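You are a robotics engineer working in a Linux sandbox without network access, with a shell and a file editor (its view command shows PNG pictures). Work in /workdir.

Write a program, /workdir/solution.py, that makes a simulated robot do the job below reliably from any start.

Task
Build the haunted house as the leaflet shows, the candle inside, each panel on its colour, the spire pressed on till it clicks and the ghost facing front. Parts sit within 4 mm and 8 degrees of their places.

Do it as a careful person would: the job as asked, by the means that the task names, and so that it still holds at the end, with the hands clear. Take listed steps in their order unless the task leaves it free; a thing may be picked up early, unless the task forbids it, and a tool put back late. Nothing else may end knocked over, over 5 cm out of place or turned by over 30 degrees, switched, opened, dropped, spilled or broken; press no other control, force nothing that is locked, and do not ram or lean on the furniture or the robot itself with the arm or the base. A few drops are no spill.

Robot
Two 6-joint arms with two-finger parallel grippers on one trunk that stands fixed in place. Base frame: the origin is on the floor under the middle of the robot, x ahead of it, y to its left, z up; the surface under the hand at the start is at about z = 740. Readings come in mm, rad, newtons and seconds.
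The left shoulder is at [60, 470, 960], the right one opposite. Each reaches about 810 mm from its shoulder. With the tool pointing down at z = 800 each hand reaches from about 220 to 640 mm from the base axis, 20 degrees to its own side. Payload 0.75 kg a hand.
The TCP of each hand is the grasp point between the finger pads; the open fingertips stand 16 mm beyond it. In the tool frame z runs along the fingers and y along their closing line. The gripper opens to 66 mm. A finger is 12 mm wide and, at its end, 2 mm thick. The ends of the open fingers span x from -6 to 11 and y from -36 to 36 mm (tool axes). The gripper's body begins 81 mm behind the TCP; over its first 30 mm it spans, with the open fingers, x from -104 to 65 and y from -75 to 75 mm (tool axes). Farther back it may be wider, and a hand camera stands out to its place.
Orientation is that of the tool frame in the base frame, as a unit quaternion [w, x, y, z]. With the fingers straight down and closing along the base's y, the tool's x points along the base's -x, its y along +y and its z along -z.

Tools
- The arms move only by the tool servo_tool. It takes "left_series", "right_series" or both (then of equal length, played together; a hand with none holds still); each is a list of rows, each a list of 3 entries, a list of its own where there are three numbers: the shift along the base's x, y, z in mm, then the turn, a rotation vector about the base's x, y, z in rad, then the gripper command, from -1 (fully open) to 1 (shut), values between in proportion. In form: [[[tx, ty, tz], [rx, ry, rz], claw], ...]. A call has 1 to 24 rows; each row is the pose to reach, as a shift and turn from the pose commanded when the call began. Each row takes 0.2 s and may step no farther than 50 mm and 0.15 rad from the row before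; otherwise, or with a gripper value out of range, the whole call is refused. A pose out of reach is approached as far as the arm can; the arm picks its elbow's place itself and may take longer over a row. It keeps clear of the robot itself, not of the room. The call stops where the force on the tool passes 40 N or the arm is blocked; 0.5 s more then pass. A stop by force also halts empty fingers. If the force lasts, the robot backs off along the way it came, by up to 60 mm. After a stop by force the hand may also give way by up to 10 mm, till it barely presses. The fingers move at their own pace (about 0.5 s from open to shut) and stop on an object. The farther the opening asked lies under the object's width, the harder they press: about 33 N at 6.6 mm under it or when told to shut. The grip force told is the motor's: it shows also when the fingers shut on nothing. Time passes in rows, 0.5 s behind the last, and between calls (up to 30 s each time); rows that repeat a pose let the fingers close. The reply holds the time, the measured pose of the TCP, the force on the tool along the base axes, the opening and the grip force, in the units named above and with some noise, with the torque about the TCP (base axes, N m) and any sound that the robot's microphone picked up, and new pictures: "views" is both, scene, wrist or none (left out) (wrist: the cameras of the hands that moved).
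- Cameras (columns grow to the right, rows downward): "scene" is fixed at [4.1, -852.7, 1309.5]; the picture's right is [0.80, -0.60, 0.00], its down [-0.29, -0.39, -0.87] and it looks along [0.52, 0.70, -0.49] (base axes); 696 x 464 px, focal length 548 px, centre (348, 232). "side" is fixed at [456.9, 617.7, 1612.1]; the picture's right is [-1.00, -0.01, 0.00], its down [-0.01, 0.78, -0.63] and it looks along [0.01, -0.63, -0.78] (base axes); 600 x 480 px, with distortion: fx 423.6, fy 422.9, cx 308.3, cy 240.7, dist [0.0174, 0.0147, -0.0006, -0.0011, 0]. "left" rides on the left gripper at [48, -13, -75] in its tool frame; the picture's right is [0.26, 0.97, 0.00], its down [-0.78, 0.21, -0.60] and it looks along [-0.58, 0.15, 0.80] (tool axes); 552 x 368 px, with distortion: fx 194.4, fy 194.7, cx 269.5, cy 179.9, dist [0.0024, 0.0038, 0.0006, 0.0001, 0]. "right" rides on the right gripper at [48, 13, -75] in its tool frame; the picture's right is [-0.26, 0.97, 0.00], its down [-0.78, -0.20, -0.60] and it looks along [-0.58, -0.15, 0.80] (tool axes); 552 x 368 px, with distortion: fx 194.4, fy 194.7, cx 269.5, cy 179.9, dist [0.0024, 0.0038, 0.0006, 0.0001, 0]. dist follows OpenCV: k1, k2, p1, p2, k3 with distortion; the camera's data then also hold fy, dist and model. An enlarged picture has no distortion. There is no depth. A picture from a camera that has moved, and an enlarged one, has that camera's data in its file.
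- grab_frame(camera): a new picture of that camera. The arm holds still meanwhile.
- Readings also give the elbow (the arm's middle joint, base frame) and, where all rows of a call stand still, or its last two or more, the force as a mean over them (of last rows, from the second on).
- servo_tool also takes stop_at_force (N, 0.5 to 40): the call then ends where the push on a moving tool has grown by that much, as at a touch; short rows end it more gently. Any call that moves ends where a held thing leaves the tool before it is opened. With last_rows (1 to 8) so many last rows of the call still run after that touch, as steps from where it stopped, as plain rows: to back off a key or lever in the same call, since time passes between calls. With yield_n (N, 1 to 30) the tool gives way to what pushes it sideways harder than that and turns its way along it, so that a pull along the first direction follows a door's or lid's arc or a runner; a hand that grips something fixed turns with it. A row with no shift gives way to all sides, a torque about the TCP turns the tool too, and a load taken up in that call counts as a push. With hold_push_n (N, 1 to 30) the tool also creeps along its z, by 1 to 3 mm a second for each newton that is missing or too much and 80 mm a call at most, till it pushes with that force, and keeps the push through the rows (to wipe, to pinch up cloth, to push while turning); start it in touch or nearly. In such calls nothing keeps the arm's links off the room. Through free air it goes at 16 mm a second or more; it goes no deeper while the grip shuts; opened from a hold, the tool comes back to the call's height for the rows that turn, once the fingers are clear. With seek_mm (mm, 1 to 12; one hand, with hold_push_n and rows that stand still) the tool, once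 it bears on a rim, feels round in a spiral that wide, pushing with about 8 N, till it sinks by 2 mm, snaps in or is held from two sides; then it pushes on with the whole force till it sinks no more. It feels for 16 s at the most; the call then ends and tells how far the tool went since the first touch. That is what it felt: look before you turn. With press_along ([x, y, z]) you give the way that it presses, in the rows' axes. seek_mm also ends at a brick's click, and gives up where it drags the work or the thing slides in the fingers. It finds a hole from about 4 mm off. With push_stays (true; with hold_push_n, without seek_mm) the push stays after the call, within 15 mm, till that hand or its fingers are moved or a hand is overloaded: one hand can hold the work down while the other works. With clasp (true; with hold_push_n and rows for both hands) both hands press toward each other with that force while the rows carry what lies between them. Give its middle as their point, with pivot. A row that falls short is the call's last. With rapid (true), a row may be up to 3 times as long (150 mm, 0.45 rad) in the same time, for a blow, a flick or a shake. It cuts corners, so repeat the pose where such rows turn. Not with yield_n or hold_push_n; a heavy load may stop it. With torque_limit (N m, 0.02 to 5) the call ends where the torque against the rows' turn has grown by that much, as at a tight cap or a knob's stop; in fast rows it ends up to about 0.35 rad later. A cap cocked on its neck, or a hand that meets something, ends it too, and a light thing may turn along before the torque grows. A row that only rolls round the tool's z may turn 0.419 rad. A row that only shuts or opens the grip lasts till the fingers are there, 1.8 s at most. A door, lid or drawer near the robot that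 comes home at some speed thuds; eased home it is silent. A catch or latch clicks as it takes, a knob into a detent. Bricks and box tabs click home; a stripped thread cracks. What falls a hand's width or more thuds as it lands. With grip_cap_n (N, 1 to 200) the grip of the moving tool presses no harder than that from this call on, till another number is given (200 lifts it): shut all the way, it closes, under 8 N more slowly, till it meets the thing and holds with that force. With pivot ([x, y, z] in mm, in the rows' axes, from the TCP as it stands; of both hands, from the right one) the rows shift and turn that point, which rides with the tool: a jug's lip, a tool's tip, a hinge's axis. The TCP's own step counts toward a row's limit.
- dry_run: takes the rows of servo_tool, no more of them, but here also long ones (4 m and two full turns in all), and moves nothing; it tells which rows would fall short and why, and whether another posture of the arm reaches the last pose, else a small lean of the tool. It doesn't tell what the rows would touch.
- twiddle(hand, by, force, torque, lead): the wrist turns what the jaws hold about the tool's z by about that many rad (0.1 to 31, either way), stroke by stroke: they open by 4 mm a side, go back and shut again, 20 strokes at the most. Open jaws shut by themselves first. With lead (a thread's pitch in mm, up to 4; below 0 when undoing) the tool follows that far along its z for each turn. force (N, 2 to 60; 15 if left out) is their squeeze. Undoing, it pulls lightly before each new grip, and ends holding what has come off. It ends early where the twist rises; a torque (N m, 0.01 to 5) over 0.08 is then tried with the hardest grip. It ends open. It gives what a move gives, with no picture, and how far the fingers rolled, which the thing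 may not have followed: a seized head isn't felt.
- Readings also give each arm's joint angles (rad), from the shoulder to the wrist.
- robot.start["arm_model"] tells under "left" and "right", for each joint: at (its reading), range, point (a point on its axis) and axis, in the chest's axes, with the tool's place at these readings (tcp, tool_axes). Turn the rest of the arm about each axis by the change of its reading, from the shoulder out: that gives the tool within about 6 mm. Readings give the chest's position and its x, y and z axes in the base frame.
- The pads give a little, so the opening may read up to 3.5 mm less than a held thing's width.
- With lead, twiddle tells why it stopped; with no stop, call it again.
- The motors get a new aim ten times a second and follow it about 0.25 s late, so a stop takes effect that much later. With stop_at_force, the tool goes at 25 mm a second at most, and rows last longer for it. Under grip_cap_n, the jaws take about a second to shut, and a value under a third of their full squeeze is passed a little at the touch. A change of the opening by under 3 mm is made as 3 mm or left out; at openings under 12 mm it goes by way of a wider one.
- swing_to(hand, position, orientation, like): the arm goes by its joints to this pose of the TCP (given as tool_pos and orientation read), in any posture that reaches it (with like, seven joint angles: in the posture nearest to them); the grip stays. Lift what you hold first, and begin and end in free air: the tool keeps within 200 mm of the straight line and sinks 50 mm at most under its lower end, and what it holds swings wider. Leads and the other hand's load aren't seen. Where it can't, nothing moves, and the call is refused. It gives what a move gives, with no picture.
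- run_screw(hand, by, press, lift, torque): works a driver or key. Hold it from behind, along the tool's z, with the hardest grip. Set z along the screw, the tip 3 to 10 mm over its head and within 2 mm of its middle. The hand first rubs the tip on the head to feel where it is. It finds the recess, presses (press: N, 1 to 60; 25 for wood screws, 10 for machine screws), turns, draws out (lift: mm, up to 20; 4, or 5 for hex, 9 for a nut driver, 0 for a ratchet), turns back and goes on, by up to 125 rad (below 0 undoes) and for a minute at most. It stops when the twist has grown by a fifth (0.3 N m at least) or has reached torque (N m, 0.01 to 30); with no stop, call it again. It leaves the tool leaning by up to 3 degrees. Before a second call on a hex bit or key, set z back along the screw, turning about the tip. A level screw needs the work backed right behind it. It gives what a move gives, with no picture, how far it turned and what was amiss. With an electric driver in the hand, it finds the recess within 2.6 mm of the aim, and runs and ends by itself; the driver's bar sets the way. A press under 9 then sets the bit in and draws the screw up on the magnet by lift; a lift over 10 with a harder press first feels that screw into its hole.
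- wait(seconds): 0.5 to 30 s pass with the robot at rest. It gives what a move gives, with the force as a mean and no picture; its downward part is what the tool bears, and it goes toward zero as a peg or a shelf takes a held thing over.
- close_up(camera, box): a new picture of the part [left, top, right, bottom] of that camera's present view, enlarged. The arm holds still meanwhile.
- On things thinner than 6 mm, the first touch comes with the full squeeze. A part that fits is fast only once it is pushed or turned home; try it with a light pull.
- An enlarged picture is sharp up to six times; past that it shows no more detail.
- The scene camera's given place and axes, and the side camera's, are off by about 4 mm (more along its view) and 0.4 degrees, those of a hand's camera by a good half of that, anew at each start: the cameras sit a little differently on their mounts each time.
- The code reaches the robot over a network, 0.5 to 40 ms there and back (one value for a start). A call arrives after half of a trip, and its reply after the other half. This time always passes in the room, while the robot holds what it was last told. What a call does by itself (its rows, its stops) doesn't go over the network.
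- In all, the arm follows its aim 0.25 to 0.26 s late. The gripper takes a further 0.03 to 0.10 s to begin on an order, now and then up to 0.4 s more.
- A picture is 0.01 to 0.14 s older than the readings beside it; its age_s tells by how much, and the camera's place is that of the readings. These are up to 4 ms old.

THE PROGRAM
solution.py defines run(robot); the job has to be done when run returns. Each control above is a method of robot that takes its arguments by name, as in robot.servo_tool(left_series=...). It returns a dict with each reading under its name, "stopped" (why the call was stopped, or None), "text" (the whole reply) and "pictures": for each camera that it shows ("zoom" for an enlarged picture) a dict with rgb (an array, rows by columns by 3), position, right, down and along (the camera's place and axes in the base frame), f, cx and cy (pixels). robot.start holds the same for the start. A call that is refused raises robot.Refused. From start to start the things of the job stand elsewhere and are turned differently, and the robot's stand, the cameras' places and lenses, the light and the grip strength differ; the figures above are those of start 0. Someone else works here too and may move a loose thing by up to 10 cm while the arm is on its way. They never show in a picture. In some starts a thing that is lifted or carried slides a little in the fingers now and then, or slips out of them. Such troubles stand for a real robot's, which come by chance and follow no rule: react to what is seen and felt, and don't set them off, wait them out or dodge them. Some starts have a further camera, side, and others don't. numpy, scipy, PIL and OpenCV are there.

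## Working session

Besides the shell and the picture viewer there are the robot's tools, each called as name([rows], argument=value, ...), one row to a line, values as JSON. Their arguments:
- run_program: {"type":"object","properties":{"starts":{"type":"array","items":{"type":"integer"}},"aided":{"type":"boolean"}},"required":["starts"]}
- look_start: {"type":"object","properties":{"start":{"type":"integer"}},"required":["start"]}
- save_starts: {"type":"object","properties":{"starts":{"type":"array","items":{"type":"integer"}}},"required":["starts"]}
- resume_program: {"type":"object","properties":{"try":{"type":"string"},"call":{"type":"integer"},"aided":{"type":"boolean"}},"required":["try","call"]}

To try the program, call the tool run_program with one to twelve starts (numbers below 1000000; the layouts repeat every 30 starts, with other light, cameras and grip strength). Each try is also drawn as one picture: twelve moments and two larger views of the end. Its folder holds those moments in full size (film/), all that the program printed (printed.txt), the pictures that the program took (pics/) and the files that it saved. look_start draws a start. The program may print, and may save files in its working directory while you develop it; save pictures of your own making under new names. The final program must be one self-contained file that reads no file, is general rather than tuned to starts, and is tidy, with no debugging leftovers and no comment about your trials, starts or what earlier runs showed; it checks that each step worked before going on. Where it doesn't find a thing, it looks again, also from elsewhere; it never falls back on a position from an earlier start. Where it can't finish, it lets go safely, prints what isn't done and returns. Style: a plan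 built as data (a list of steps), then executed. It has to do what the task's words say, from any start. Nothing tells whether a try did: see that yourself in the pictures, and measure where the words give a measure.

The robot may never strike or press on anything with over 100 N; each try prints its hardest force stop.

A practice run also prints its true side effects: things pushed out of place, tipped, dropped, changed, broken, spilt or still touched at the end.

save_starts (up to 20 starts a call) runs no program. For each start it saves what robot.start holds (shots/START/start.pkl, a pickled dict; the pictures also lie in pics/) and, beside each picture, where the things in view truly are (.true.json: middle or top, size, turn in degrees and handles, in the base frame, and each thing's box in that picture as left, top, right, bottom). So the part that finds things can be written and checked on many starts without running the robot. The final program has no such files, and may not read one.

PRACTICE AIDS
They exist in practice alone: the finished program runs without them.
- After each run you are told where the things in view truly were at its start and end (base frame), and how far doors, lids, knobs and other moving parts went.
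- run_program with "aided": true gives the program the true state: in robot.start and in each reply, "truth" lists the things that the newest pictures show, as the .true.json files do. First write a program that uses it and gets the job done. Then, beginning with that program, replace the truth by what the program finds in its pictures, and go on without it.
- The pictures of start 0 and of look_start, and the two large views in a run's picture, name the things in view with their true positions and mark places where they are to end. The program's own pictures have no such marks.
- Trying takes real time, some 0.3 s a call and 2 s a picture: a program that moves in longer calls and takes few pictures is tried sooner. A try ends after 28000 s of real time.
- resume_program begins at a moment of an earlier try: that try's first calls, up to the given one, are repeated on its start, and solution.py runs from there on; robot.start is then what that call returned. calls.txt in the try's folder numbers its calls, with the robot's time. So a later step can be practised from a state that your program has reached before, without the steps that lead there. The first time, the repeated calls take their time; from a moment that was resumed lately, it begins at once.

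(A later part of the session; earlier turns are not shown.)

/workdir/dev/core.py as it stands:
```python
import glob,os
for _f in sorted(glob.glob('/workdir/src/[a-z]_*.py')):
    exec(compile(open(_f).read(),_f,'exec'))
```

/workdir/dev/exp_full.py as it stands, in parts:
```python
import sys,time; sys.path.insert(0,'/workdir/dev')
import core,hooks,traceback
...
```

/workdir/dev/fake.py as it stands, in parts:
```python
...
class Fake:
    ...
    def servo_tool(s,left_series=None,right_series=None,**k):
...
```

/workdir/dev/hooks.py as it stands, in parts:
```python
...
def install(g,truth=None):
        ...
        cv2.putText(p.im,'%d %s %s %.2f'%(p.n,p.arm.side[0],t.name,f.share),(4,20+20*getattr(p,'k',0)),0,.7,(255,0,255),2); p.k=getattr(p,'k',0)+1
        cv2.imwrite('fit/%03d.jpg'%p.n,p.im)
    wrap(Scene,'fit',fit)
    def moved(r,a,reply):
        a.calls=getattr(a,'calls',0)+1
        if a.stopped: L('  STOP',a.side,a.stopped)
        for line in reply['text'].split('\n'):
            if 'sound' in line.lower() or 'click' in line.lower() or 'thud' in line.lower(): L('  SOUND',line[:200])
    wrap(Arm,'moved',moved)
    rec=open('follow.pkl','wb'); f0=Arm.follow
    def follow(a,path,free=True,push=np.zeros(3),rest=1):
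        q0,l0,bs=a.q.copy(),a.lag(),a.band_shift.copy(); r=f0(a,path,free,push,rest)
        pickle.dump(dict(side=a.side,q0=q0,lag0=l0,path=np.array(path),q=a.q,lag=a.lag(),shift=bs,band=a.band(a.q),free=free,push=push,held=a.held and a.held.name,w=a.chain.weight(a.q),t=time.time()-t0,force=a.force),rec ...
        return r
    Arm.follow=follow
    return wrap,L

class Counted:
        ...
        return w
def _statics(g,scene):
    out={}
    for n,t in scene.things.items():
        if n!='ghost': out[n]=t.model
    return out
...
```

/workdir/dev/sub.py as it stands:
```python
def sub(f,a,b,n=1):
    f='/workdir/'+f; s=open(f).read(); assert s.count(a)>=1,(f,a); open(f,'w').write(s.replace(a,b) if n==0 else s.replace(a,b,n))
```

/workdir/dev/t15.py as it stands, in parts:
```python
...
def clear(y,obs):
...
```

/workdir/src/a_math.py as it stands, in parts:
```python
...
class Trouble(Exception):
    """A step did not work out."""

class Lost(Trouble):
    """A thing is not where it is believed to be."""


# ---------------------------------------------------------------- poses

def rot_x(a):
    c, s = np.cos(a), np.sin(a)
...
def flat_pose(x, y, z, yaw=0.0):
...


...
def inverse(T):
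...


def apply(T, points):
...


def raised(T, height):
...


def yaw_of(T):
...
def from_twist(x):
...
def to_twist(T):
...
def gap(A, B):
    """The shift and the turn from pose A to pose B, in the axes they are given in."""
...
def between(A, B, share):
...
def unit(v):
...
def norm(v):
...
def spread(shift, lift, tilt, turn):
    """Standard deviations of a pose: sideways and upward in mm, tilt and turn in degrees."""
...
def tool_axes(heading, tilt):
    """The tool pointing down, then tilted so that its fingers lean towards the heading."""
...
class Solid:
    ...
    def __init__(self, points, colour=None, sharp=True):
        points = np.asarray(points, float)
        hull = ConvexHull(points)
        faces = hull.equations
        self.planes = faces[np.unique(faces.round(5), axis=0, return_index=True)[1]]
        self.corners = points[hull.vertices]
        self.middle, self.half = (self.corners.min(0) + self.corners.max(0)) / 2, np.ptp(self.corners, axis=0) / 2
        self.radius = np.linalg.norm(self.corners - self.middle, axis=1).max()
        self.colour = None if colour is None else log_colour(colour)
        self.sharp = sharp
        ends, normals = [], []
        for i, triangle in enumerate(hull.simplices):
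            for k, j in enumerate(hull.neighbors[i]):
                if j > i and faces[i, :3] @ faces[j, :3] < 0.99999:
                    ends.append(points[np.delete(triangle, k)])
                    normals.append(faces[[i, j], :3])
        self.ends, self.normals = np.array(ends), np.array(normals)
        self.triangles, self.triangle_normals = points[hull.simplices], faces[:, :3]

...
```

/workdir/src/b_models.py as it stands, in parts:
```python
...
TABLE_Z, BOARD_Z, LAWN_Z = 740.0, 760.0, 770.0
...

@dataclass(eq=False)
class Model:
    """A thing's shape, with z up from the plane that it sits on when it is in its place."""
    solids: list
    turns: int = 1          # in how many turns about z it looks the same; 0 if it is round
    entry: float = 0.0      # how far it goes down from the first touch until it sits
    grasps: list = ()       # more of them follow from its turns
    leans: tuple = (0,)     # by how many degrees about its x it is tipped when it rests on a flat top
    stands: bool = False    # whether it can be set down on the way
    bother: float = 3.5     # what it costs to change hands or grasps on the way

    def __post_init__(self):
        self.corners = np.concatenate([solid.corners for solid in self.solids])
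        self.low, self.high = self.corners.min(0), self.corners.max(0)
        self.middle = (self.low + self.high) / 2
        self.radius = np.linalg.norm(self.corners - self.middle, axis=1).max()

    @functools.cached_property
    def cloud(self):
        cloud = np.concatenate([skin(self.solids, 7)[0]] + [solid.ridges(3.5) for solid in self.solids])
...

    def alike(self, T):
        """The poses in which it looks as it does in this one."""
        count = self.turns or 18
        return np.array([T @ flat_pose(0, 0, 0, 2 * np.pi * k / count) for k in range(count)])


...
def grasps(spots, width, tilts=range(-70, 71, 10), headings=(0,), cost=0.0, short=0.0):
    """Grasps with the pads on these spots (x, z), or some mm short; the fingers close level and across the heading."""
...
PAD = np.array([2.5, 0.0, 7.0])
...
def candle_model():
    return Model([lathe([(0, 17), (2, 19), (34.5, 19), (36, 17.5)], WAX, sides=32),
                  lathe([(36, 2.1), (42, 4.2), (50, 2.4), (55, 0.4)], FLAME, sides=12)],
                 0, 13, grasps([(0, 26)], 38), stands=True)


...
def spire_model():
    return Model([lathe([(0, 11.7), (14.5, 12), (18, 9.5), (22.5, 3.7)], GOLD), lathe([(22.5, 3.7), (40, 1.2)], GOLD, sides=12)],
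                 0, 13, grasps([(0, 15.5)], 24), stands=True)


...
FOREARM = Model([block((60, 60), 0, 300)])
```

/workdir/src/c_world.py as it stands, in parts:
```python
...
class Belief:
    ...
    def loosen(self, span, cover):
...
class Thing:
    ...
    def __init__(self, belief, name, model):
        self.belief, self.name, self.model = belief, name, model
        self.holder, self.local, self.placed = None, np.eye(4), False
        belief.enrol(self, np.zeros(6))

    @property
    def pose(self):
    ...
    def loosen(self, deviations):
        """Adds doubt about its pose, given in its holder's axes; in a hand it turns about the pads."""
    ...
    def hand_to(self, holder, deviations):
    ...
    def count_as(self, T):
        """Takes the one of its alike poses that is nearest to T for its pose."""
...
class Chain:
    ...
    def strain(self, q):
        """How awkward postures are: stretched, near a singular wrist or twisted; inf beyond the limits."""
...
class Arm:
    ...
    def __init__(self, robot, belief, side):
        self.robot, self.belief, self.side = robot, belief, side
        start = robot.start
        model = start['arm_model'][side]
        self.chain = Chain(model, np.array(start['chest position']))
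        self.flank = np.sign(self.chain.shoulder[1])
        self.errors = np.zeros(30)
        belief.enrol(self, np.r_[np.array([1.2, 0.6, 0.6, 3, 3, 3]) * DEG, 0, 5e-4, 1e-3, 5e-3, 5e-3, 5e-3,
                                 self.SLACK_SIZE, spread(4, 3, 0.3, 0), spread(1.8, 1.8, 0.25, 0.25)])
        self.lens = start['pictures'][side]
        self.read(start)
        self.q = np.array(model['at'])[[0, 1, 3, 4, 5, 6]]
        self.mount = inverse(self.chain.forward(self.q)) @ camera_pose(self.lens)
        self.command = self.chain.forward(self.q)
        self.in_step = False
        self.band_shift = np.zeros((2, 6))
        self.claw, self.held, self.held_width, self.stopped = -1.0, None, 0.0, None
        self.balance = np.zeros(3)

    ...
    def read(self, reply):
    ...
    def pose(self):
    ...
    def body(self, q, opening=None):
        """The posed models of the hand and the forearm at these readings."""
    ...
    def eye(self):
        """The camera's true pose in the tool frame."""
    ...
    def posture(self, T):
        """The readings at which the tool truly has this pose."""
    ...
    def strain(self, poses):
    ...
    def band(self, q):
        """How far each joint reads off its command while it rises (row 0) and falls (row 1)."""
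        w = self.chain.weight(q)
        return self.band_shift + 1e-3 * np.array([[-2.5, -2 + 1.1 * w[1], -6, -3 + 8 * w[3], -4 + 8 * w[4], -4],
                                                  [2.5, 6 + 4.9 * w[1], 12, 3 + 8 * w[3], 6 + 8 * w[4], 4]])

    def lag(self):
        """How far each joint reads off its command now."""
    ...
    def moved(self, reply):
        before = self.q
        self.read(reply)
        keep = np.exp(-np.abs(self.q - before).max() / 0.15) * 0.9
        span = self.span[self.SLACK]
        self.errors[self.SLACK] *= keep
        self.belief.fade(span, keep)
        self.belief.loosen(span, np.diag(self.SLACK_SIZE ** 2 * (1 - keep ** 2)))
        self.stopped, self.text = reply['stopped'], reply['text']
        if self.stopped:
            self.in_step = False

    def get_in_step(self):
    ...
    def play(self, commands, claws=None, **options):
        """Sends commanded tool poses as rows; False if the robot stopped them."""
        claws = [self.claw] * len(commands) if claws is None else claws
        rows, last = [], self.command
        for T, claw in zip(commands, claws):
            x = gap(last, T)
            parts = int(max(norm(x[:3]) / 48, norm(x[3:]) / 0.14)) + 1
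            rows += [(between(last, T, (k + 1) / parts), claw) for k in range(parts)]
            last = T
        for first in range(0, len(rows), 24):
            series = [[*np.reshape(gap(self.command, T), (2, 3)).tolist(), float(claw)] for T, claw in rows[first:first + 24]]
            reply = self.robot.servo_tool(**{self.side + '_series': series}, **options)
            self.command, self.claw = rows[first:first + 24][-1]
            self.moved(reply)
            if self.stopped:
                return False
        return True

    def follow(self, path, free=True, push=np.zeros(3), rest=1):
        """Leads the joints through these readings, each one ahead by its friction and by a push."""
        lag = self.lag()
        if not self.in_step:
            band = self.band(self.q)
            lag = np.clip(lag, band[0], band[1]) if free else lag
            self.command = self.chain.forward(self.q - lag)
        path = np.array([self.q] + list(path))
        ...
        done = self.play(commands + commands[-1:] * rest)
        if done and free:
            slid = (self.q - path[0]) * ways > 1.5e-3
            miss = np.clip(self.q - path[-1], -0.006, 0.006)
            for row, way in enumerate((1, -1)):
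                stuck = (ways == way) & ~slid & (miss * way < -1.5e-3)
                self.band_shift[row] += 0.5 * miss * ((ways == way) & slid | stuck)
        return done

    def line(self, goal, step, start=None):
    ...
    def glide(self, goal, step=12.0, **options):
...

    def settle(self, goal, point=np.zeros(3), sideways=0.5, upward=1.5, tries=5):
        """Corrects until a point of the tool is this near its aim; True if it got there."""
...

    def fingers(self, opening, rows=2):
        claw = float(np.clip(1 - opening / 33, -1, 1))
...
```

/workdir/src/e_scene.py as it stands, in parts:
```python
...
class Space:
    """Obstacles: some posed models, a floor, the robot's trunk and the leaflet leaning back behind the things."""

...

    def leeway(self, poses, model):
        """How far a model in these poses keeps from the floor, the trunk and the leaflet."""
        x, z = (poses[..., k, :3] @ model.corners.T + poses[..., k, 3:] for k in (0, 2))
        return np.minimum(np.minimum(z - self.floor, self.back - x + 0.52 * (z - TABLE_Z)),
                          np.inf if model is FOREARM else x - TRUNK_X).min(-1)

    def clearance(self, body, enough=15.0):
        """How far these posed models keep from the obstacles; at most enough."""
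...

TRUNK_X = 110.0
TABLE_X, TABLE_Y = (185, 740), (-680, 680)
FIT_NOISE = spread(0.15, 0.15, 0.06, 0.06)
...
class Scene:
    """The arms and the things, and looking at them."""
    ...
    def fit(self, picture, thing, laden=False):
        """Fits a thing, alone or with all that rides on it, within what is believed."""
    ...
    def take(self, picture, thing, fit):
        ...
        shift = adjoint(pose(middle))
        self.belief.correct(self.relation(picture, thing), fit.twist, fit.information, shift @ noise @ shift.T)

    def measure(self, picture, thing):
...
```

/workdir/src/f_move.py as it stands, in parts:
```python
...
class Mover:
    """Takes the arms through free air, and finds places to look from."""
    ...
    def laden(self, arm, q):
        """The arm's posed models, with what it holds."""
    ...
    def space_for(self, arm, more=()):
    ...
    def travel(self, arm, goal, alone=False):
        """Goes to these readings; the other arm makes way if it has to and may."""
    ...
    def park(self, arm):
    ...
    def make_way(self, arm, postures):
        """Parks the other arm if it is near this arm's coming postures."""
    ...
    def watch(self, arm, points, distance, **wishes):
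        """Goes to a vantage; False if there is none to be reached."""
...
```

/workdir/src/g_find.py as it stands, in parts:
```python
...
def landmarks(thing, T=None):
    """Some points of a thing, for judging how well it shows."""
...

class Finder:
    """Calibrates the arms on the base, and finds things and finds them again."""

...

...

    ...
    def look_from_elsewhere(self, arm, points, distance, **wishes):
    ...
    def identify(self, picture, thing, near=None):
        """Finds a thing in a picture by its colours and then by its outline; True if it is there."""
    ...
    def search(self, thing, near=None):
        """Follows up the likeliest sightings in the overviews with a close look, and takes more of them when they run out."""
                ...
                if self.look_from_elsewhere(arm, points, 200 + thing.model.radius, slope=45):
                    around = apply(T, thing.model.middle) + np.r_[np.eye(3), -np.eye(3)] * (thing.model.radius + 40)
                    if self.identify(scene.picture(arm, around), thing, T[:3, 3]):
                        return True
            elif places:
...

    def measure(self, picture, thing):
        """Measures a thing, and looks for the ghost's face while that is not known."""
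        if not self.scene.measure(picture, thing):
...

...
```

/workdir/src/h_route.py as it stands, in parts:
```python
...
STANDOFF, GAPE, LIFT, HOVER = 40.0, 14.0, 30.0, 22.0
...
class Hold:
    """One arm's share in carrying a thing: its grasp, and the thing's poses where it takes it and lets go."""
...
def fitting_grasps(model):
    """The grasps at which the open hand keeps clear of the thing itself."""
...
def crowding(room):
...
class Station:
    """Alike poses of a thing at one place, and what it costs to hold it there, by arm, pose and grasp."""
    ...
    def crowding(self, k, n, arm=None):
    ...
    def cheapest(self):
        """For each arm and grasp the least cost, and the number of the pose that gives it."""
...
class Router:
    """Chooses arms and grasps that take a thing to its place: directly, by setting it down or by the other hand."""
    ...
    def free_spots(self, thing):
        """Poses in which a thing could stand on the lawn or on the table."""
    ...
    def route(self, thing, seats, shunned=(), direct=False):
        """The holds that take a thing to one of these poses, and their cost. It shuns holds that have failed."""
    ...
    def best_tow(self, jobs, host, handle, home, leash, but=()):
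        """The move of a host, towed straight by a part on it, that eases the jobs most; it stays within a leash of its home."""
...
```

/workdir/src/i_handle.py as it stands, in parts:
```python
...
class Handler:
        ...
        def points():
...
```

```bash
cd /workdir && cp -r src src_bak1 && cat > /tmp/p1.py <<'E'
import sys; sys.path.insert(0,'/workdir/dev')
from sub import sub
sub('src/a_math.py','''class Lost(Trouble):
    """A thing is not where it is believed to be."""
''','''class Lost(Trouble):
    """A thing is not where it is believed to be."""

    def __init__(self, thing):
        super().__init__(f'the {thing.name} is not where it was')
        self.thing = thing
''')
sub('src/a_math.py','''                    ends.append(points[np.delete(triangle, k)])
                    normals.append(faces[[i, j], :3])
''','''                    a, b = points[np.delete(triangle, k)]
                    marks = np.linspace(a, b, int(norm(b - a) / 15) + 2)
                    ends += zip(marks, marks[1:])
                    normals += [faces[[i, j], :3]] * (len(marks) - 1)
''')
sub('src/b_models.py','grasps([(0, 26)], 38)','grasps([(0, 28)], 38)')
sub('src/c_world.py','''        self.band_shift = np.zeros((2, 6))
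''','')
sub('src/c_world.py','''        return self.band_shift + 1e-3 * np.array([[-2.5, -2 + 1.1 * w[1], -6, -3 + 8 * w[3], -4 + 8 * w[4], -4],
                                                  [2.5, 6 + 4.9 * w[1], 12, 3 + 8 * w[3], 6 + 8 * w[4], 4]])''',
'''        return 1e-3 * np.array([[-2.5, -3.2 + 1.1 * w[1], -0.5, -3 + 8 * w[3], -4.7 + 8 * w[4], -3],
                                [2.5, 5.7 + 4.9 * w[1], 13.5, 2.3 + 8 * w[3], 3.4 + 8 * w[4], 2.6]])''')
sub('src/c_world.py','''        for first in range(0, len(rows), 24):
            series = [[*np.reshape(gap(self.command, T), (2, 3)).tolist(), float(claw)] for T, claw in rows[first:first + 24]]
            reply = self.robot.servo_tool(**{self.side + '_series': series}, **options)
            self.command, self.claw = rows[first:first + 24][-1]
''','''        for first in range(0, len(rows), 20):
            series = [[*np.reshape(gap(self.command, T), (2, 3)).tolist(), float(claw)] for T, claw in rows[first:first + 20]]
            reply = self.robot.servo_tool(**{self.side + '_series': series}, **options)
            self.command, self.claw = rows[first:first + 20][-1]
''')
sub('src/c_world.py','''        if done and free:
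            slid = (self.q - path[0]) * ways > 1.5e-3
            miss = np.clip(self.q - path[-1], -0.006, 0.006)
            for row, way in enumerate((1, -1)):
                stuck = (ways == way) & ~slid & (miss * way < -1.5e-3)
                self.band_shift[row] += 0.5 * miss * ((ways == way) & slid | stuck)
        return done
''','''        if free and np.abs(self.q - path[-1]).max() > 0.03:
            self.in_step = False
        return done
''')
s=open('/workdir/src/c_world.py').read()
a=s.index('    def settle('); b=s.index('    def fingers(')
open('/workdir/src/c_world.py','w').write(s[:a]+s[b:])
sub('src/e_scene.py','''        """How far a model in these poses keeps from the floor, the trunk and the leaflet."""
        x, z = (poses[..., k, :3] @ model.corners.T + poses[..., k, 3:] for k in (0, 2))
        return np.minimum(np.minimum(z - self.floor, self.back - x + 0.52 * (z - TABLE_Z)),
                          np.inf if model is FOREARM else x - TRUNK_X).min(-1)
''','''        """How far a model in these poses keeps from the floor, the leaflet and the robot's stand and shoulders."""
        x, y, z = (poses[..., k, :3] @ model.corners.T + poses[..., k, 3:] for k in range(3))
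        rooms = [z - self.floor, self.back - x + 0.52 * (z - TABLE_Z), np.maximum(x - 180, z - 865),
                 np.maximum(np.hypot(x - 60, np.abs(y) - 470) - 85, z - 1005), x - 60 + 1000 * (model is FOREARM)]
        return np.min(rooms, axis=0).min(-1)
''')
sub('src/e_scene.py','TRUNK_X = 110.0\n','')
sub('src/e_scene.py',"the robot's trunk and the leaflet","the robot's stand and the leaflet")
sub('src/e_scene.py','''fit.information, shift @ noise @ shift.T)''','''fit.information,
                            shift @ noise @ shift.T * (1 + 10 * max(0.95 - fit.share, 0)) ** 2)''')
E
python /tmp/p1.py && cd dev && (python off.py 0 7 8 & python off.py 4 5 6 ; wait)
```

```text
4 cae:l2.0 po1:r0.1 po2:r1.3 po3:r0.0 po4:r0.0 yel:l3.8 grl:l0.4 orl:l2.3 pul:l0.4 ceg:l0.3 rof:r0.3 spe:r3.1 pun:linf ght:rl8.6 tre:lr5.0 fe1:lr4.9 fe2:l0.9 t=8
5 cae:l2.4 po1:r1.1 po2:r0.1 po3:rl11.2 po4:r0.6 yel:l2.0 grl:linf orl:linf pul:linf ceg:l0.4 rof:r0.9 spe:r3.4 pun:l2.8 ght:r0.5 tre:linf fe1:l0.5 fe2:lr5.1 t=6
6 cae:r2.2 po1:r0.0 po2:r0.0 po3:r2.0 po4:r0.5 yel:lr12.0 grl:linf orl:lr10.0 pul:lr9.8 ceg:l2.9 rof:r0.4 spe:r3.2 pun:l2.6 ght:r0.1 tre:l0.7 fe1:l0.3 fe2:lr4.9 t=8
0 cae:l2.2 po1:r0.0 po2:r0.0 po3:r0.8 po4:r1.3 yel:l0.8 grl:l0.4 orl:l1.7 pul:lr11.6 ceg:l0.3 rof:r0.4 spe:r3.3 pun:r3.0 ght:r0.4 tre:l0.2 fe1:l0.6 fe2:lr4.9 t=7
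7 cae:l1.5 po1:r0.0 po2:r1.4 po3:r0.0 po4:r0.0 yel:l2.3 grl:l0.1 orl:l0.8 pul:l0.1 ceg:l0.3 rof:r0.3 spe:r3.3 pun:r3.0 ght:rl6.7 tre:lr5.9 fe1:lr4.9 fe2:l0.6 t=11
8 cae:l1.8 po1:r0.0 po2:r0.0 po3:r0.1 po4:r0.8 yel:l0.3 grl:l0.2 orl:l3.4 pul:l1.6 ceg:l0.3 rof:r0.3 spe:r3.1 pun:r2.8 ght:r1.6 tre:l0.5 fe1:lr5.1 fe2:lr4.9 t=9
```

```bash
cd /workdir && cat > src/i_handle.py <<'E'


# ---------------------------------------------------------------- handling

GRIPPED = np.array([1.0, 0.7, 1.0, 1.5 * DEG, 2 * DEG, 1.5 * DEG])
SLID = np.array([1.0, 0.15, 1.0, 0.4 * DEG, 2 * DEG, 0.4 * DEG])
SET_DOWN = spread(1.5, 1.5, 1.5, 2)


def backed(T, distance):
    return T @ pose((0, 0, -distance))


def frame_of(holder):
    return np.eye(4) if holder is None else holder.pose


class Handler:
    """Picks things up, passes them on and puts them down, and watches how that goes."""

    def __init__(self, scene, mover, finder):
        self.scene, self.mover, self.finder = scene, mover, finder

    # looking

    def look_at(self, arm, thing, doubt):
        """Measures a thing and what it rides on; True if it is there."""
        picture = self.scene.picture(arm, around(landmarks(thing), 40))
        if support(thing) is not thing:
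            self.finder.track(picture, support(thing), NUDGED, (1, 4))
        return self.finder.track(picture, thing, doubt)

    def expect(self, arm, thing, doubt):
        if not self.look_at(arm, thing, doubt):
            raise Lost(thing)

    def look_in_hand(self, arm, doubt=SLID):
        return self.finder.track(self.scene.picture(arm), arm.held, doubt)

    def post_observer(self, arm, points, stages):
        """Brings the other hand to where it sees these points from the side, clear of the arm's coming poses."""
        other = self.scene.other(arm)
        coming = [limb for T in stages for limb in self.mover.laden(arm, arm.posture(T))]
        sight = unit((points.mean(0) - (stages[0] @ arm.eye)[:3, 3]) * [1, 1, 0])
        if not self.mover.watch(other, points, 230, slope=35, bias=lambda sights: 1.5 * (sights @ sight) ** 2,
                                obstacles=coming):
            self.mover.park(other)

    # taking

    def reach(self, arm, thing, grasp):
        """Brings the open hand round a thing, looking at it on the way there."""
        def goal(distance):
            return backed(thing.pose @ grasp.pose, distance)

        in_air = thing.holder in self.scene.arms
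        doubt = SLID if in_air else NUDGED
        arm.fingers(grasp.width + GAPE)
        space = self.mover.space_for(arm)
        for distance in (110, 75, STANDOFF):
            q = arm.posture(goal(distance))
            if np.isfinite(arm.chain.strain(q)) and space.clearance(arm.body(q), 20) >= 20:
                break
        self.mover.travel(arm, q, alone=in_air)
        if distance > STANDOFF:
            self.expect(arm, thing, doubt)
            arm.glide(goal(STANDOFF), 14)
        self.expect(arm, thing, doubt)
        for tolerance in (2.2, 2.8, 3.5):
            arm.glide(goal(22), 7)
            self.expect(arm, thing, doubt / 4)
            for distance in (10, 0):
                arm.glide(goal(distance), 5)
            L('reach miss', (inverse(arm.pose) @ goal(0))[:3, 3], gap(arm.pose, goal(0))[3:] / DEG)
            if norm(apply(goal(0), PAD) - apply(arm.pose, PAD)) < tolerance:
                return
            arm.glide(goal(STANDOFF), 10)
        raise Trouble(f'the fingers do not get round the {thing.name}')

    def grip(self, arm, thing, grasp):
        """Shuts the fingers, which centre the thing and square it to their pads."""
        off = to_twist(pose(-PAD) @ inverse(arm.pose) @ thing.pose @ grasp.pose @ pose(PAD)) * [1, 0, 1, 0, 1, 0]
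        arm.fingers(0, 5)
        L('grip', arm.opening, off * [1, 1, 1, 57, 57, 57])
        if not max(grasp.width - 5.5, 1.5) < arm.opening < grasp.width + 1.5:
            raise Lost(thing)
        arm.held, arm.held_width = thing, arm.opening
        thing.put(arm, pose(PAD) @ from_twist(off) @ pose(-PAD) @ inverse(grasp.pose), GRIPPED)

    def seize(self, thing, hold):
        """Gets a grip on a thing, or else draws the open hand back."""
        arm = hold.arm
        thing.count_as(hold.start)
        if thing.holder not in self.scene.arms:
            self.mover.make_way(arm, [arm.posture(backed(thing.pose @ hold.grasp.pose, d)) for d in (0, STANDOFF, 110)])
        try:
            self.reach(arm, thing, hold.grasp)
            self.grip(arm, thing, hold.grasp)
        except Trouble:
            if norm(arm.pose[:3, 3] - (thing.pose @ hold.grasp.pose)[:3, 3]) < STANDOFF - 10:
                self.withdraw(arm, hold.grasp.width + GAPE)
            raise

    def take(self, thing, hold):
        self.seize(thing, hold)
        self.look_in_hand(hold.arm, SLID / 4)
        hold.arm.glide(raised(hold.arm.pose, LIFT), 5, free=False)
        self.look_in_hand(hold.arm)

    def withdraw(self, arm, opening):
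        arm.fingers(opening, 4)
        for distance in (STANDOFF, STANDOFF / 2):
            path = arm.line(backed(arm.pose, distance), 8)
            if path:
                arm.follow(path)
                break

    def let_go(self, arm):
        """Takes the load off the arm, opens the fingers and draws them back."""
        arm.held = None
        arm.follow([arm.q], free=False)
        self.withdraw(arm, arm.held_width + 2 + GAPE)

    def pass_on(self, thing, first, second):
        giver, taker = first.arm, second.arm
        meeting = giver.posture(first.end @ inverse(thing.local))
        self.mover.make_way(giver, [meeting])
        self.mover.travel(giver, meeting)
        self.look_in_hand(giver)
        self.seize(thing, Hold(taker, second.grasp, thing.pose @ inverse(first.end) @ second.start, second.end))
        self.let_go(giver)
        self.look_in_hand(taker, SLID / 4)

    # putting

    def look_at_seat(self, arm, marks, points):
        """Measures the held thing, and the things that mark its seat, with both cameras."""
        thing, seen = arm.held, set()
        for viewer in (self.scene.other(arm), arm):
            picture = self.scene.picture(viewer, None if viewer is arm else around(points, 45))
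            for target in marks + [thing]:
                doubt = SLID if target is thing else NUDGED if target is marks[0] else NUDGED / 3
                if self.finder.track(picture, target, doubt * (target not in seen), (1, 4, 10) if target is thing else (1, 4)):
                    seen.add(target)
        if marks and not seen.intersection(marks):
            raise Lost(marks[0])
        if thing not in seen:
            raise Trouble(f'the {thing.name} does not show in the hand')

    def lower(self, arm, host, spot, entry):
        """Puts the held thing down on a spot, given in the host's frame; it enters there by some depth."""
        thing = arm.held
        foot = np.array([0, 0, thing.model.low[2]])

        def seat():
            return frame_of(host) @ spot

        def goal(height):
            return raised(seat(), height) @ inverse(thing.local)

        marks = [part for part in self.scene.family(host) if part is host
                 or Space([(part.pose, part.model)], 0).clearance([(seat(), thing.model)], 2) < 2] if host else []
        points = np.r_[landmarks(thing, raised(seat(), entry + 5)),
                       apply(seat(), foot + entry * UP) + 14 * np.r_[np.eye(3)[:2], -np.eye(3)[:2]]]
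        self.post_observer(arm, points, [goal(entry + 5), goal(entry + HOVER + 20), goal(0), backed(goal(0), STANDOFF)])
        self.mover.travel(arm, arm.posture(goal(entry + HOVER)))
        self.look_at_seat(arm, marks, points)
        for tolerance in np.linspace(1.1, 1.9, 5) + 2 * (entry == 0):
            for height in (16, 10, 6, 3):
                arm.glide(goal(entry + height), 3.5)
                if height == 10:
                    self.look_at_seat(arm, marks, points)
                miss = apply(seat(), foot) - apply(thing.pose, foot)
                L('miss', height, miss + entry * UP, gap(thing.pose, seat())[3:] / DEG)
            if norm(miss[:2]) < tolerance and self.descend(arm, goal, entry):
                return
            arm.glide(goal(entry + HOVER), 6, free=False)
        raise Trouble(f'the {thing.name} does not go in')

    def descend(self, arm, goal, entry):
        """Goes down in stages while the thing follows; True if it got all the way."""
        for height in [*np.arange(entry - 10, 6, -16), 0]:
            arm.glide(goal(height), 3.5, free=False)
            for push in (2, 4, 7):
                L('   at', height, 'left', gap(goal(height), arm.pose)[:3], arm.force)
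                if arm.pose[2, 3] - goal(height)[2, 3] < (3.5 if height else 0.3 * push):
                    break
                arm.glide(goal(height - 1), 3.5, free=False, push=-push * UP)
            if arm.pose[2, 3] - goal(height)[2, 3] > (5 if height else 4 + arm.held.model.snap):
                return False
        return True

    def press(self, arm):
        """Presses the held thing down until it clicks."""
        for push in (8, 14, 20, 26, 32):
            if not arm.clicked:
                arm.follow([arm.q], free=False, push=-push * UP, rest=3)
                L('press', push, arm.pose[:3, 3], arm.force, arm.clicked)
        return arm.clicked

    def put(self, arm, host, spot, entry):
        thing, arm.clicked = arm.held, False
        self.lower(arm, host, spot, entry)
        thing.fast = bool(entry and thing.model.snap) and self.press(arm)
        thing.put(host, spot, SET_DOWN)
        self.let_go(arm)
        if not any([self.look_at(viewer, thing, SET_DOWN / 2) for viewer in (self.scene.other(arm), arm)]):
            raise Lost(thing)

    def tow(self, host, handle, hold, move):
        """Slides a host by a part that sits in it."""
        arm, seat = hold.arm, handle.local
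        self.mover.park(self.scene.other(arm))
        self.seize(handle, hold)
        start, shift = handle.pose, (move @ handle.pose - handle.pose)[:3, 3]
        try:
            arm.glide(pose(shift) @ arm.pose, 6, free=False, push=4 * unit(shift) - 2 * UP, rest=3)
        finally:
            done = (handle.pose - start)[:3, 3] * [1, 1, 0]
            turn = yaw_of(move) * norm(done) / norm(shift)
            host.put(None, flat_pose(*(start[:3, 3] + done), turn) @ pose(-start[:3, 3]) @ host.pose, spread(4, 0.3, 0.2, 4))
            handle.put(host, seat, SET_DOWN / 2)
            L('towed', shift, done, turn / DEG, arm.force)
            self.let_go(arm)
E
cat > src/j_build.py <<'E'


# ---------------------------------------------------------------- the job

SHIFT_ALLOWED, TURN_ALLOWED, TRIES = 3.2, 6.5 * DEG, 7


@dataclass
class Step:
    action: str
    part: str
    seat: tuple = None      # x, y, z and the turn in degrees, in the base's frame
    handle: str = None      # the part by which a board is slid
    leash: float = 0.0      # how far it may be slid


class Builder:
    """Carries out the steps of a plan."""

    def __init__(self, robot, plan):
        self.scene = scene = Scene(robot)
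        self.mover, self.router = Mover(scene), Router(scene)
        self.finder = Finder(scene, self.mover)
        self.handler = Handler(scene, self.mover, self.finder)
        self.base = scene.things['base']
        self.seats = {scene.things[step.part]: flat_pose(*step.seat[:3], step.seat[3] * DEG) for step in plan if step.seat}

    def persist(self, attempt, failure):
        """Repeats an attempt until it tells that all is well."""
        for _ in range(TRIES):
            try:
                if attempt():
                    return
            except Trouble as trouble:
                print(f'{trouble}; trying again')
                L('TROUBLE', trouble)
                if isinstance(trouble, Lost):
                    trouble.thing.missed = True
        raise Trouble(failure)

    def locate(self, *things):
        for thing in things:
            if (thing.missed or not thing.found) and not self.finder.find_again(thing):
                raise Trouble(f'the {thing.name} is nowhere to be seen')

    def seated(self, thing):
        """Whether a part has been seen to sit in its place."""
        if not thing.found or thing.missed or thing.holder in self.scene.arms or thing.model.snap and not thing.fast:
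            return False
        local, model = inverse(self.base.pose) @ thing.pose, thing.model
        turn = min(norm(gap(T, self.seats[thing])[3:]) for T in model.alike(local, 180))
        return norm(apply(local, model.middle) - apply(self.seats[thing], model.middle)) < SHIFT_ALLOWED and turn < TURN_ALLOWED

    def open_jobs(self):
        return [(thing, seat) for thing, seat in self.seats.items() if thing.found and not self.seated(thing)]

    # moving parts

    def plan_route(self, thing, ends, shunned, direct=False):
        holds, cost = self.router.route(thing, ends, shunned, direct)
        L('route', thing.name, round(cost, 1), [hold.arm.side for hold in holds])
        if not np.isfinite(cost):
            raise Trouble(f'there is no way to move the {thing.name}')
        return holds

    def pick_up(self, thing, hold, shunned):
        if thing.holder not in self.scene.arms:
            shunned.append(hold)
            self.handler.take(thing, hold)

    def set_down(self, arm, T):
        """Stands the held thing on the lawn or on the table."""
        host = self.base if T[2, 3] + arm.held.model.low[2] > BOARD_Z else None
        self.handler.put(arm, host, inverse(frame_of(host)) @ T, 0)

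    def carry(self, thing, shunned):
        """Takes a part to its seat, or to where it is set down on its way there."""
        before = self.base.pose
        holds = self.plan_route(thing, [before @ self.seats[thing]], shunned)
        self.pick_up(thing, holds[0], shunned)
        if thing.name == 'ghost' and (not thing.model.turns or holds[0].grasp not in thing.model.grasps + [thing.grasp]):
            return self.show_face(holds[0].arm, shunned)
        if len(holds) > 1 and thing.model.stands:
            return self.set_down(holds[0].arm, holds[0].end)
        if len(holds) > 1:
            self.handler.pass_on(thing, *holds)
        self.handler.put(holds[-1].arm, self.base, inverse(before) @ holds[-1].end, thing.model.entry)

    def stand_aside(self, thing, shunned, spots):
        holds = self.plan_route(thing, spots, shunned, direct=True)
        self.pick_up(thing, holds[0], shunned)
        self.set_down(holds[0].arm, holds[0].end)

    # the ghost's face

    def look_for_face(self, ghost):
        """Looks at the standing ghost from more sides."""
        arm, seen = self.finder.viewer(ghost.pose[:3, 3]), []
        while len(seen) < 3 and not ghost.model.turns:
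            def bias(sights):
                return sum((4 * np.maximum(unit(sights * [1, 1, 0]) @ sight, 0) for sight in seen), np.zeros(len(sights)))

            if self.mover.watch(arm, landmarks(ghost), 190, slope=28, bias=bias):
                self.handler.expect(arm, ghost, NUDGED)
            seen.append(unit((ghost.pose - arm.pose @ arm.eye)[:3, 3] * [1, 1, 0]))

    def show_face(self, arm, shunned):
        """Shows the held ghost to the other hand, and stands it elsewhere if its face stays hidden."""
        ghost, other = arm.held, self.scene.other(arm)
        for swing in (0, 35, -35):
            if not ghost.model.turns:
                tool = pose((400, arm.flank * 90, 980), tool_axes((swing - 65 * arm.flank) * DEG, 60 * DEG))
                self.mover.make_way(arm, [arm.posture(tool)])
                self.mover.travel(arm, arm.posture(tool))
                front = unit(tool_axes(-65 * arm.flank * DEG, 100 * DEG)[:, 2])
                if self.mover.watch(other, landmarks(ghost), 190, slope=20, bias=lambda sights: 5 * (1 + sights @ front)):
                    self.handler.look_at(other, ghost, SLID)
        if not ghost.model.turns:
            self.stand_aside(ghost, shunned, self.router.free_spots(ghost))

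    # the steps

    def survey(self, step):
        self.finder.survey()

    def install(self, step):
        thing, shunned = self.scene.things[step.part], []

        def attempt():
            self.locate(self.base, thing)
            if thing.name == 'ghost' and thing.holder not in self.scene.arms:
                self.look_for_face(thing)
            if not self.seated(thing):
                self.carry(thing, shunned)
            return self.seated(thing)

        self.persist(attempt, f'the {thing.name} is not in its place')

    def slide(self, step):
        """Slides a board to where the hands reach better, if that is worth it; the pumpkin makes room."""
        host, handle, pumpkin = (self.scene.things[name] for name in (step.part, step.handle, 'pumpkin'))
        home, moves, shunned = host.pose, [], []

        def attempt():
            self.locate(host, handle, pumpkin)
            if len(moves) > 2:
                return True
            move, gain = self.router.best_tow(self.open_jobs(), host, handle, home, step.leash, [pumpkin])
            L('tow', gap(host.pose, move @ host.pose) * [1, 1, 1, 57, 57, 57], gain)
            if gain <= 0:
                return True
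            swept = Space([(between(host.pose, move @ host.pose, share), host.model) for share in (0.35, 0.7, 1)], 0)
            if pumpkin.holder is not host and swept.clearance([(pumpkin.pose, pumpkin.model)], 8) < 8:
                self.stand_aside(pumpkin, shunned, self.router.spots_to_wait(pumpkin, self.seats, move, swept))
            moves.append(move)
            self.handler.tow(host, handle, *self.router.tow_hold(host, handle, move))
            host.missed = True
            return False

        self.persist(attempt, f'the {host.name} cannot be slid')

    def inspect(self, step):
        """Looks the house over from both sides, and puts back what has come off."""
        for arm in self.scene.arms:
            self.mover.park(arm)

    def rest(self):
        """Puts down what the hands hold, and takes them clear."""
        for arm in self.scene.arms:
            try:
                if arm.held:
                    self.stand_aside(arm.held, [], self.router.free_spots(arm.held))
                self.mover.park(arm)
            except Trouble as trouble:
                print(trouble)
E
cat > src/z_plan.py <<'E'


PLAN = [
    Step('survey', 'base'),
    Step('install', 'candle', (0, 40, -13, 0)),
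    Step('slide', 'base', handle='candle', leash=180),
    Step('install', 'post 1', (-50, -10, 0, 0)),
    Step('install', 'post 2', (50, -10, 0, 0)),
    Step('install', 'post 3', (-50, 90, 0, 0)),
    Step('install', 'post 4', (50, 90, 0, 0)),
    Step('slide', 'panel rack', handle='fence 1', leash=42),
    Step('install', 'yellow panel', (-50, 40, 0, 90)),
    Step('install', 'green panel', (0, 90, 0, 0)),
    Step('install', 'orange panel', (0, -10, 0, 0)),
    Step('install', 'purple panel', (50, 40, 0, 90)),
    Step('install', 'ceiling', (0, 40, 100, 0)),
    Step('install', 'roof', (0, 40, 105, 0)),
    Step('install', 'spire', (0, 40, 175, 0)),
    Step('install', 'pumpkin', (-50, -56, 0, 0)),
    Step('install', 'ghost', (106, -25.6, 0, 0)),
    Step('install', 'tree', (-108, 40, 0, 0)),
    Step('install', 'fence 1', (-85, -95, 0, 0)),
    Step('install', 'fence 2', (85, -95, 0, 0)),
    Step('inspect', 'base'),
]


def run(robot):
    builder = Builder(robot, PLAN)
    for number, step in enumerate(PLAN):
        try:
            L('=====', step.action, step.part, builder)
            getattr(builder, step.action)(step)
        except (Trouble, robot.Refused) as trouble:
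            print(f'Stopped: {trouble}. Not done:', ', '.join(f'{left.action} {left.part}' for left in PLAN[number:]))
            break
    else:
        print('The haunted house is built.')
    builder.rest()
E
cat > /tmp/p2.py <<'E'
import sys; sys.path.insert(0,'/workdir/dev')
from sub import sub
sub('src/b_models.py','''    bother: float = 3.5     # what it costs to change hands or grasps on the way
''','''    bother: float = 3.5     # what it costs to change hands or grasps on the way
    snap: float = 0.0       # how much of its way down it has to be pressed
''')
sub('src/b_models.py','''    def alike(self, T):
        """The poses in which it looks as it does in this one."""
        count = self.turns or 18
''','''    def alike(self, T, if_round=18):
        """The poses in which it looks as it does in this one."""
        count = self.turns or if_round
''')
sub('src/b_models.py','''grasps([(0, 15.5)], 24), stands=True)''','''grasps([(0, 15.5)], 24), stands=True, snap=4)''')
sub('src/b_models.py','''@dataclass
class Grasp:''','''@dataclass(eq=False)
class Grasp:''')
sub('src/c_world.py','''        self.holder, self.local, self.placed = None, np.eye(4), False
''','''        self.holder, self.local, self.placed = None, np.eye(4), False
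        self.missed = self.fast = False
''')
sub('src/c_world.py','''        self.claw, self.held, self.held_width, self.stopped = -1.0, None, 0.0, None
''','''        self.claw, self.held, self.held_width, self.stopped, self.clicked = -1.0, None, 0.0, None, False
''')
sub('src/c_world.py','''        self.stopped, self.text = reply['stopped'], reply['text']
        if self.stopped:
            self.in_step = False
''','''        self.stopped, self.clicked = reply['stopped'], self.clicked or 'click' in reply['text']
        if self.stopped:
            self.in_step = False
        if self.held and self.opening < self.held_width - 2.2:
            thing, self.held = self.held, None
            thing.hand_to(None, np.zeros(6))
            thing.placed = False
            raise Trouble(f'the {thing.name} slipped out')
''')
sub('src/g_find.py','''class Finder:''','''def around(points, margin):
    return (points + margin * np.r_[np.eye(3), -np.eye(3)][:, None]).reshape(-1, 3)


def support(thing):
    """The thing on the table that this one rides on, or else itself."""
    return support(thing.holder) if isinstance(thing.holder, Thing) else thing


NUDGED = spread(0.8, 0.05, 0.02, 0.4)


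class Finder:''')
sub('src/g_find.py','''                    around = apply(T, thing.model.middle) + np.r_[np.eye(3), -np.eye(3)] * (thing.model.radius + 40)
                    if self.identify(scene.picture(arm, around), thing, T[:3, 3]):
''','''                    if self.identify(scene.picture(arm, around(points, 45)), thing, T[:3, 3]):
''')
sub('src/g_find.py','''    def measure(self, picture, thing):
        """Measures a thing, and''','''    def find_again(self, thing):
        """Looks for a thing, and first for what it rides on, where it was last and then farther round."""
        if support(thing) is not thing and not self.find_again(support(thing)):
            return False
        place = apply(thing.pose, thing.model.middle)
        arm = self.viewer(place)
        self.mover.park(self.scene.other(arm))
        for slope in (50, 35) if thing.placed else ():
            if self.look_from_elsewhere(arm, landmarks(thing), 220 + thing.model.radius, slope=slope):
                picture = self.scene.picture(arm, around(landmarks(thing), 100))
                if self.track(picture, thing, NUDGED if thing.holder is None else IN_RACK) or self.identify(picture, thing, place):
                    break
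        else:
            self.overviews = []
            if not self.search(thing, place if place[2] > 0.5 * TABLE_Z else None):
                return False
        thing.missed = False
        return True

    def track(self, picture, thing, doubt, scales=(1, 4, 10)):
        """Measures a thing that may have shifted by about this much, or by a good deal more."""
        for scale in scales if doubt.any() else (1,):
            cover = self.scene.belief.cover.copy()
            thing.loosen(scale * doubt)
            if self.measure(picture, thing):
                return True
            self.scene.belief.cover = cover
        return False

    def measure(self, picture, thing):
        """Measures a thing, and''')
s=open('/workdir/src/h_route.py').read()
s+='''
    def tow_hold(self, host, handle, move):
        """The hold on a part that tows its host through a move, or through as much of it as can be done."""
        scene, grasps, family = self.scene, fitting_grasps(handle.model), self.scene.family(host)
        for share in (1, 0.65, 0.35):
            part = between(host.pose, move @ host.pose, share) @ inverse(host.pose)
            ends = [Station(scene.arms, grasps, pose((M @ handle.pose - handle.pose)[:3, 3]) @ handle.model.alike(handle.pose), 0,
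                            scene.space(family, [(M @ thing.pose, thing.model) for thing in family if thing is not handle]))
                    for M in (np.eye(4), part)]
            costs, best = ends[0].strain + ends[1].strain + [grasp.cost for grasp in grasps], (np.inf, None)
            for a, k, n in zip(*np.unravel_index(np.argsort(costs, axis=None), costs.shape)):
                if costs[a, k, n] < best[0]:
                    cost = costs[a, k, n] + sum(end.crowding(k, n, scene.arms[a]) for end in ends)
                    if cost < best[0]:
                        best = cost, Hold(scene.arms[a], grasps[n], ends[0].poses[k], ends[1].poses[k])
            if best[1]:
                return best[1], part
        raise Trouble(f'no hand can slide the {host.name}')

    def spots_to_wait(self, thing, seats, move, swept):
        """The free spots from which a thing is best taken to its seat later, when the base has made a move."""
        scene, base, model = self.scene, self.scene.things['base'], thing.model
        earlier, grasps = list(seats)[:list(seats).index(thing)], fitting_grasps(model)
        house = [(move @ base.pose, base.model)] + [(move @ base.pose @ seats[part], part.model) for part in earlier]
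        space, rated = scene.space([base, thing] + earlier, house), []
        giving = Station(scene.arms, grasps, model.alike(move @ base.pose @ seats[thing]), model.entry + HOVER, space).cheapest()[0]
        for T in self.free_spots(thing):
            on_lawn = T[2, 3] > BOARD_Z
            if on_lawn or swept.clearance([(T, model)], 20) >= 20:
                station = Station(scene.arms, grasps, model.alike(move @ T if on_lawn else T), LIFT, space)
                further = np.minimum(giving - giving.min() if np.isfinite(giving.min()) else 0 * giving, model.bother + 3)
                rated.append((station.best(further, 20)[0], T))
        return [T for _, T in sorted(rated, key=lambda entry: entry[0])[:10]]
'''
open('/workdir/src/h_route.py','w').write(s)
sub('src/j_build.py','''        if thing.name == 'ghost' and (not thing.model.turns or holds[0].grasp not in thing.model.grasps + [thing.grasp]):
''','''        if thing.name == 'ghost' and not model.turns:
''')
sub('src/j_build.py','''        before = self.base.pose
''','''        before, model = self.base.pose, thing.model
''')
sub('src/j_build.py','len(holds) > 1 and thing.model.stands','len(holds) > 1 and model.stands')
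sub('src/j_build.py','holds[-1].end, thing.model.entry)','holds[-1].end, model.entry)')
E
python /tmp/p2.py
cat > dev/build.py <<'E'
"build.py final | dev | resume RUNDIR STATEFILE : writes solution.py"
import sys,glob,re
mode=sys.argv[1]
src=''.join(open(f).read() for f in sorted(glob.glob('/workdir/src/[a-z]_*.py')))
if mode=='final':
    src=re.sub(r'^ *L\(.*\)\n','',src,flags=re.M)
else:
    src+='''

import sys; sys.path.insert(0,'/workdir/dev')
import hooks
_run=run
def run(robot):
    hooks.main(globals(),robot,_run,%r)
'''%(sys.argv[2] if mode=='resume' else None)
compile(src,'solution.py','exec'); open('/workdir/solution.py','w').write(src); print(len(src.split('\n')),'lines')
E
python - <<'E'
s=open('/workdir/dev/hooks.py').read()
s=s.replace("""    wrap(Arm,'moved',moved)
""","""    def moved0(a,reply):
        if reply['stopped']: L('  STOP',a.side,reply['stopped'],'opening',reply[a.side+'_opening'],a.pose[:3,3])
        for line in reply['text'].split('\\n'):
            if any(w in line.lower() for w in('sound','click','thud','hear')): L('  SOUND',line[:200])
    wrap(Arm,'moved',None,moved0)
""")
s=s.replace("q0,l0,bs=a.q.copy(),a.lag(),a.band_shift.copy()","q0,l0,bs=a.q.copy(),a.lag(),0")
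s=s[:s.index('def _statics')]+'''
import sys,types,traceback
def as_module(g):
    m=types.ModuleType('hh'); m.__dict__.update(g); sys.modules['hh']=m
    for v in g.values():
        if isinstance(v,type) and v.__module__==g['__name__']: v.__module__='hh'
def dump(name,robot,obj):
    class P(pickle.Pickler):
        def persistent_id(s,o): return 'robot' if o is robot else None
    os.makedirs('state',exist_ok=True)
    P(open('state/%04d_%s.pkl'%(robot.n,name.replace(' ','_')),'wb')).dump(obj)
def load(path,robot):
    class U(pickle.Unpickler):
        def persistent_load(s,k): return robot
    robot.n=int(os.path.basename(path)[:4])
    return U(open(path,'rb')).load()
def main(g,robot,run,resume):
    wrap,L0=install(g); robot=Counted(robot); as_module(g); B=g['Builder']; gap,inverse=g['gap'],g['inverse']; t0=time.time()
    def L(*a):
        if a[0]=='=====':
            dump(a[1]+'_'+a[2],robot,a[3]); a=a[:3]+(robot.n,'cpu',int(time.process_time()))
        L0(*a)
    g['L']=L
    wrap(g['Finder'],'search',lambda r,f,t,near=None:L('search',t.name,r))
    def installed(r,b,step):
        t=b.scene.things[step.part]; S=b.base.pose@b.seats[t]
        L('PLACED',t.name,min((gap(T,S)*[1,1,1,57,57,57] for T in t.model.alike(t.pose,180)),key=lambda x:np.abs(x[3:]).sum()))
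    wrap(B,'install',installed)
    if resume:
        b=load(resume,robot); fresh=g['kit']()
        for n,t in b.scene.things.items(): t.model=g['ghost_model'](bool(t.model.turns)) if n=='ghost' else fresh[n]
        g['Builder']=lambda robot,plan:b
        k=[(s.action+'_'+s.part).replace(' ','_') for s in g['PLAN']].index(os.path.basename(resume)[5:-4]); g['PLAN']=g['PLAN'][k:k+int(open('/workdir/dev/nsteps').read())]
    try: run(robot)
    except Exception:
        L(traceback.format_exc()); print(traceback.format_exc()[-600:])
    L('END',robot.n,'cpu',int(time.process_time())); print('time',int(time.time()-t0),'cpu',int(time.process_time()))
'''
open('/workdir/dev/hooks.py','w').write(s)
E
echo 99 > dev/nsteps; python dev/build.py dev; python -m pyflakes solution.py 2>&1 | head
```

```text
2334 lines
python3.13: No module named pyflakes
```

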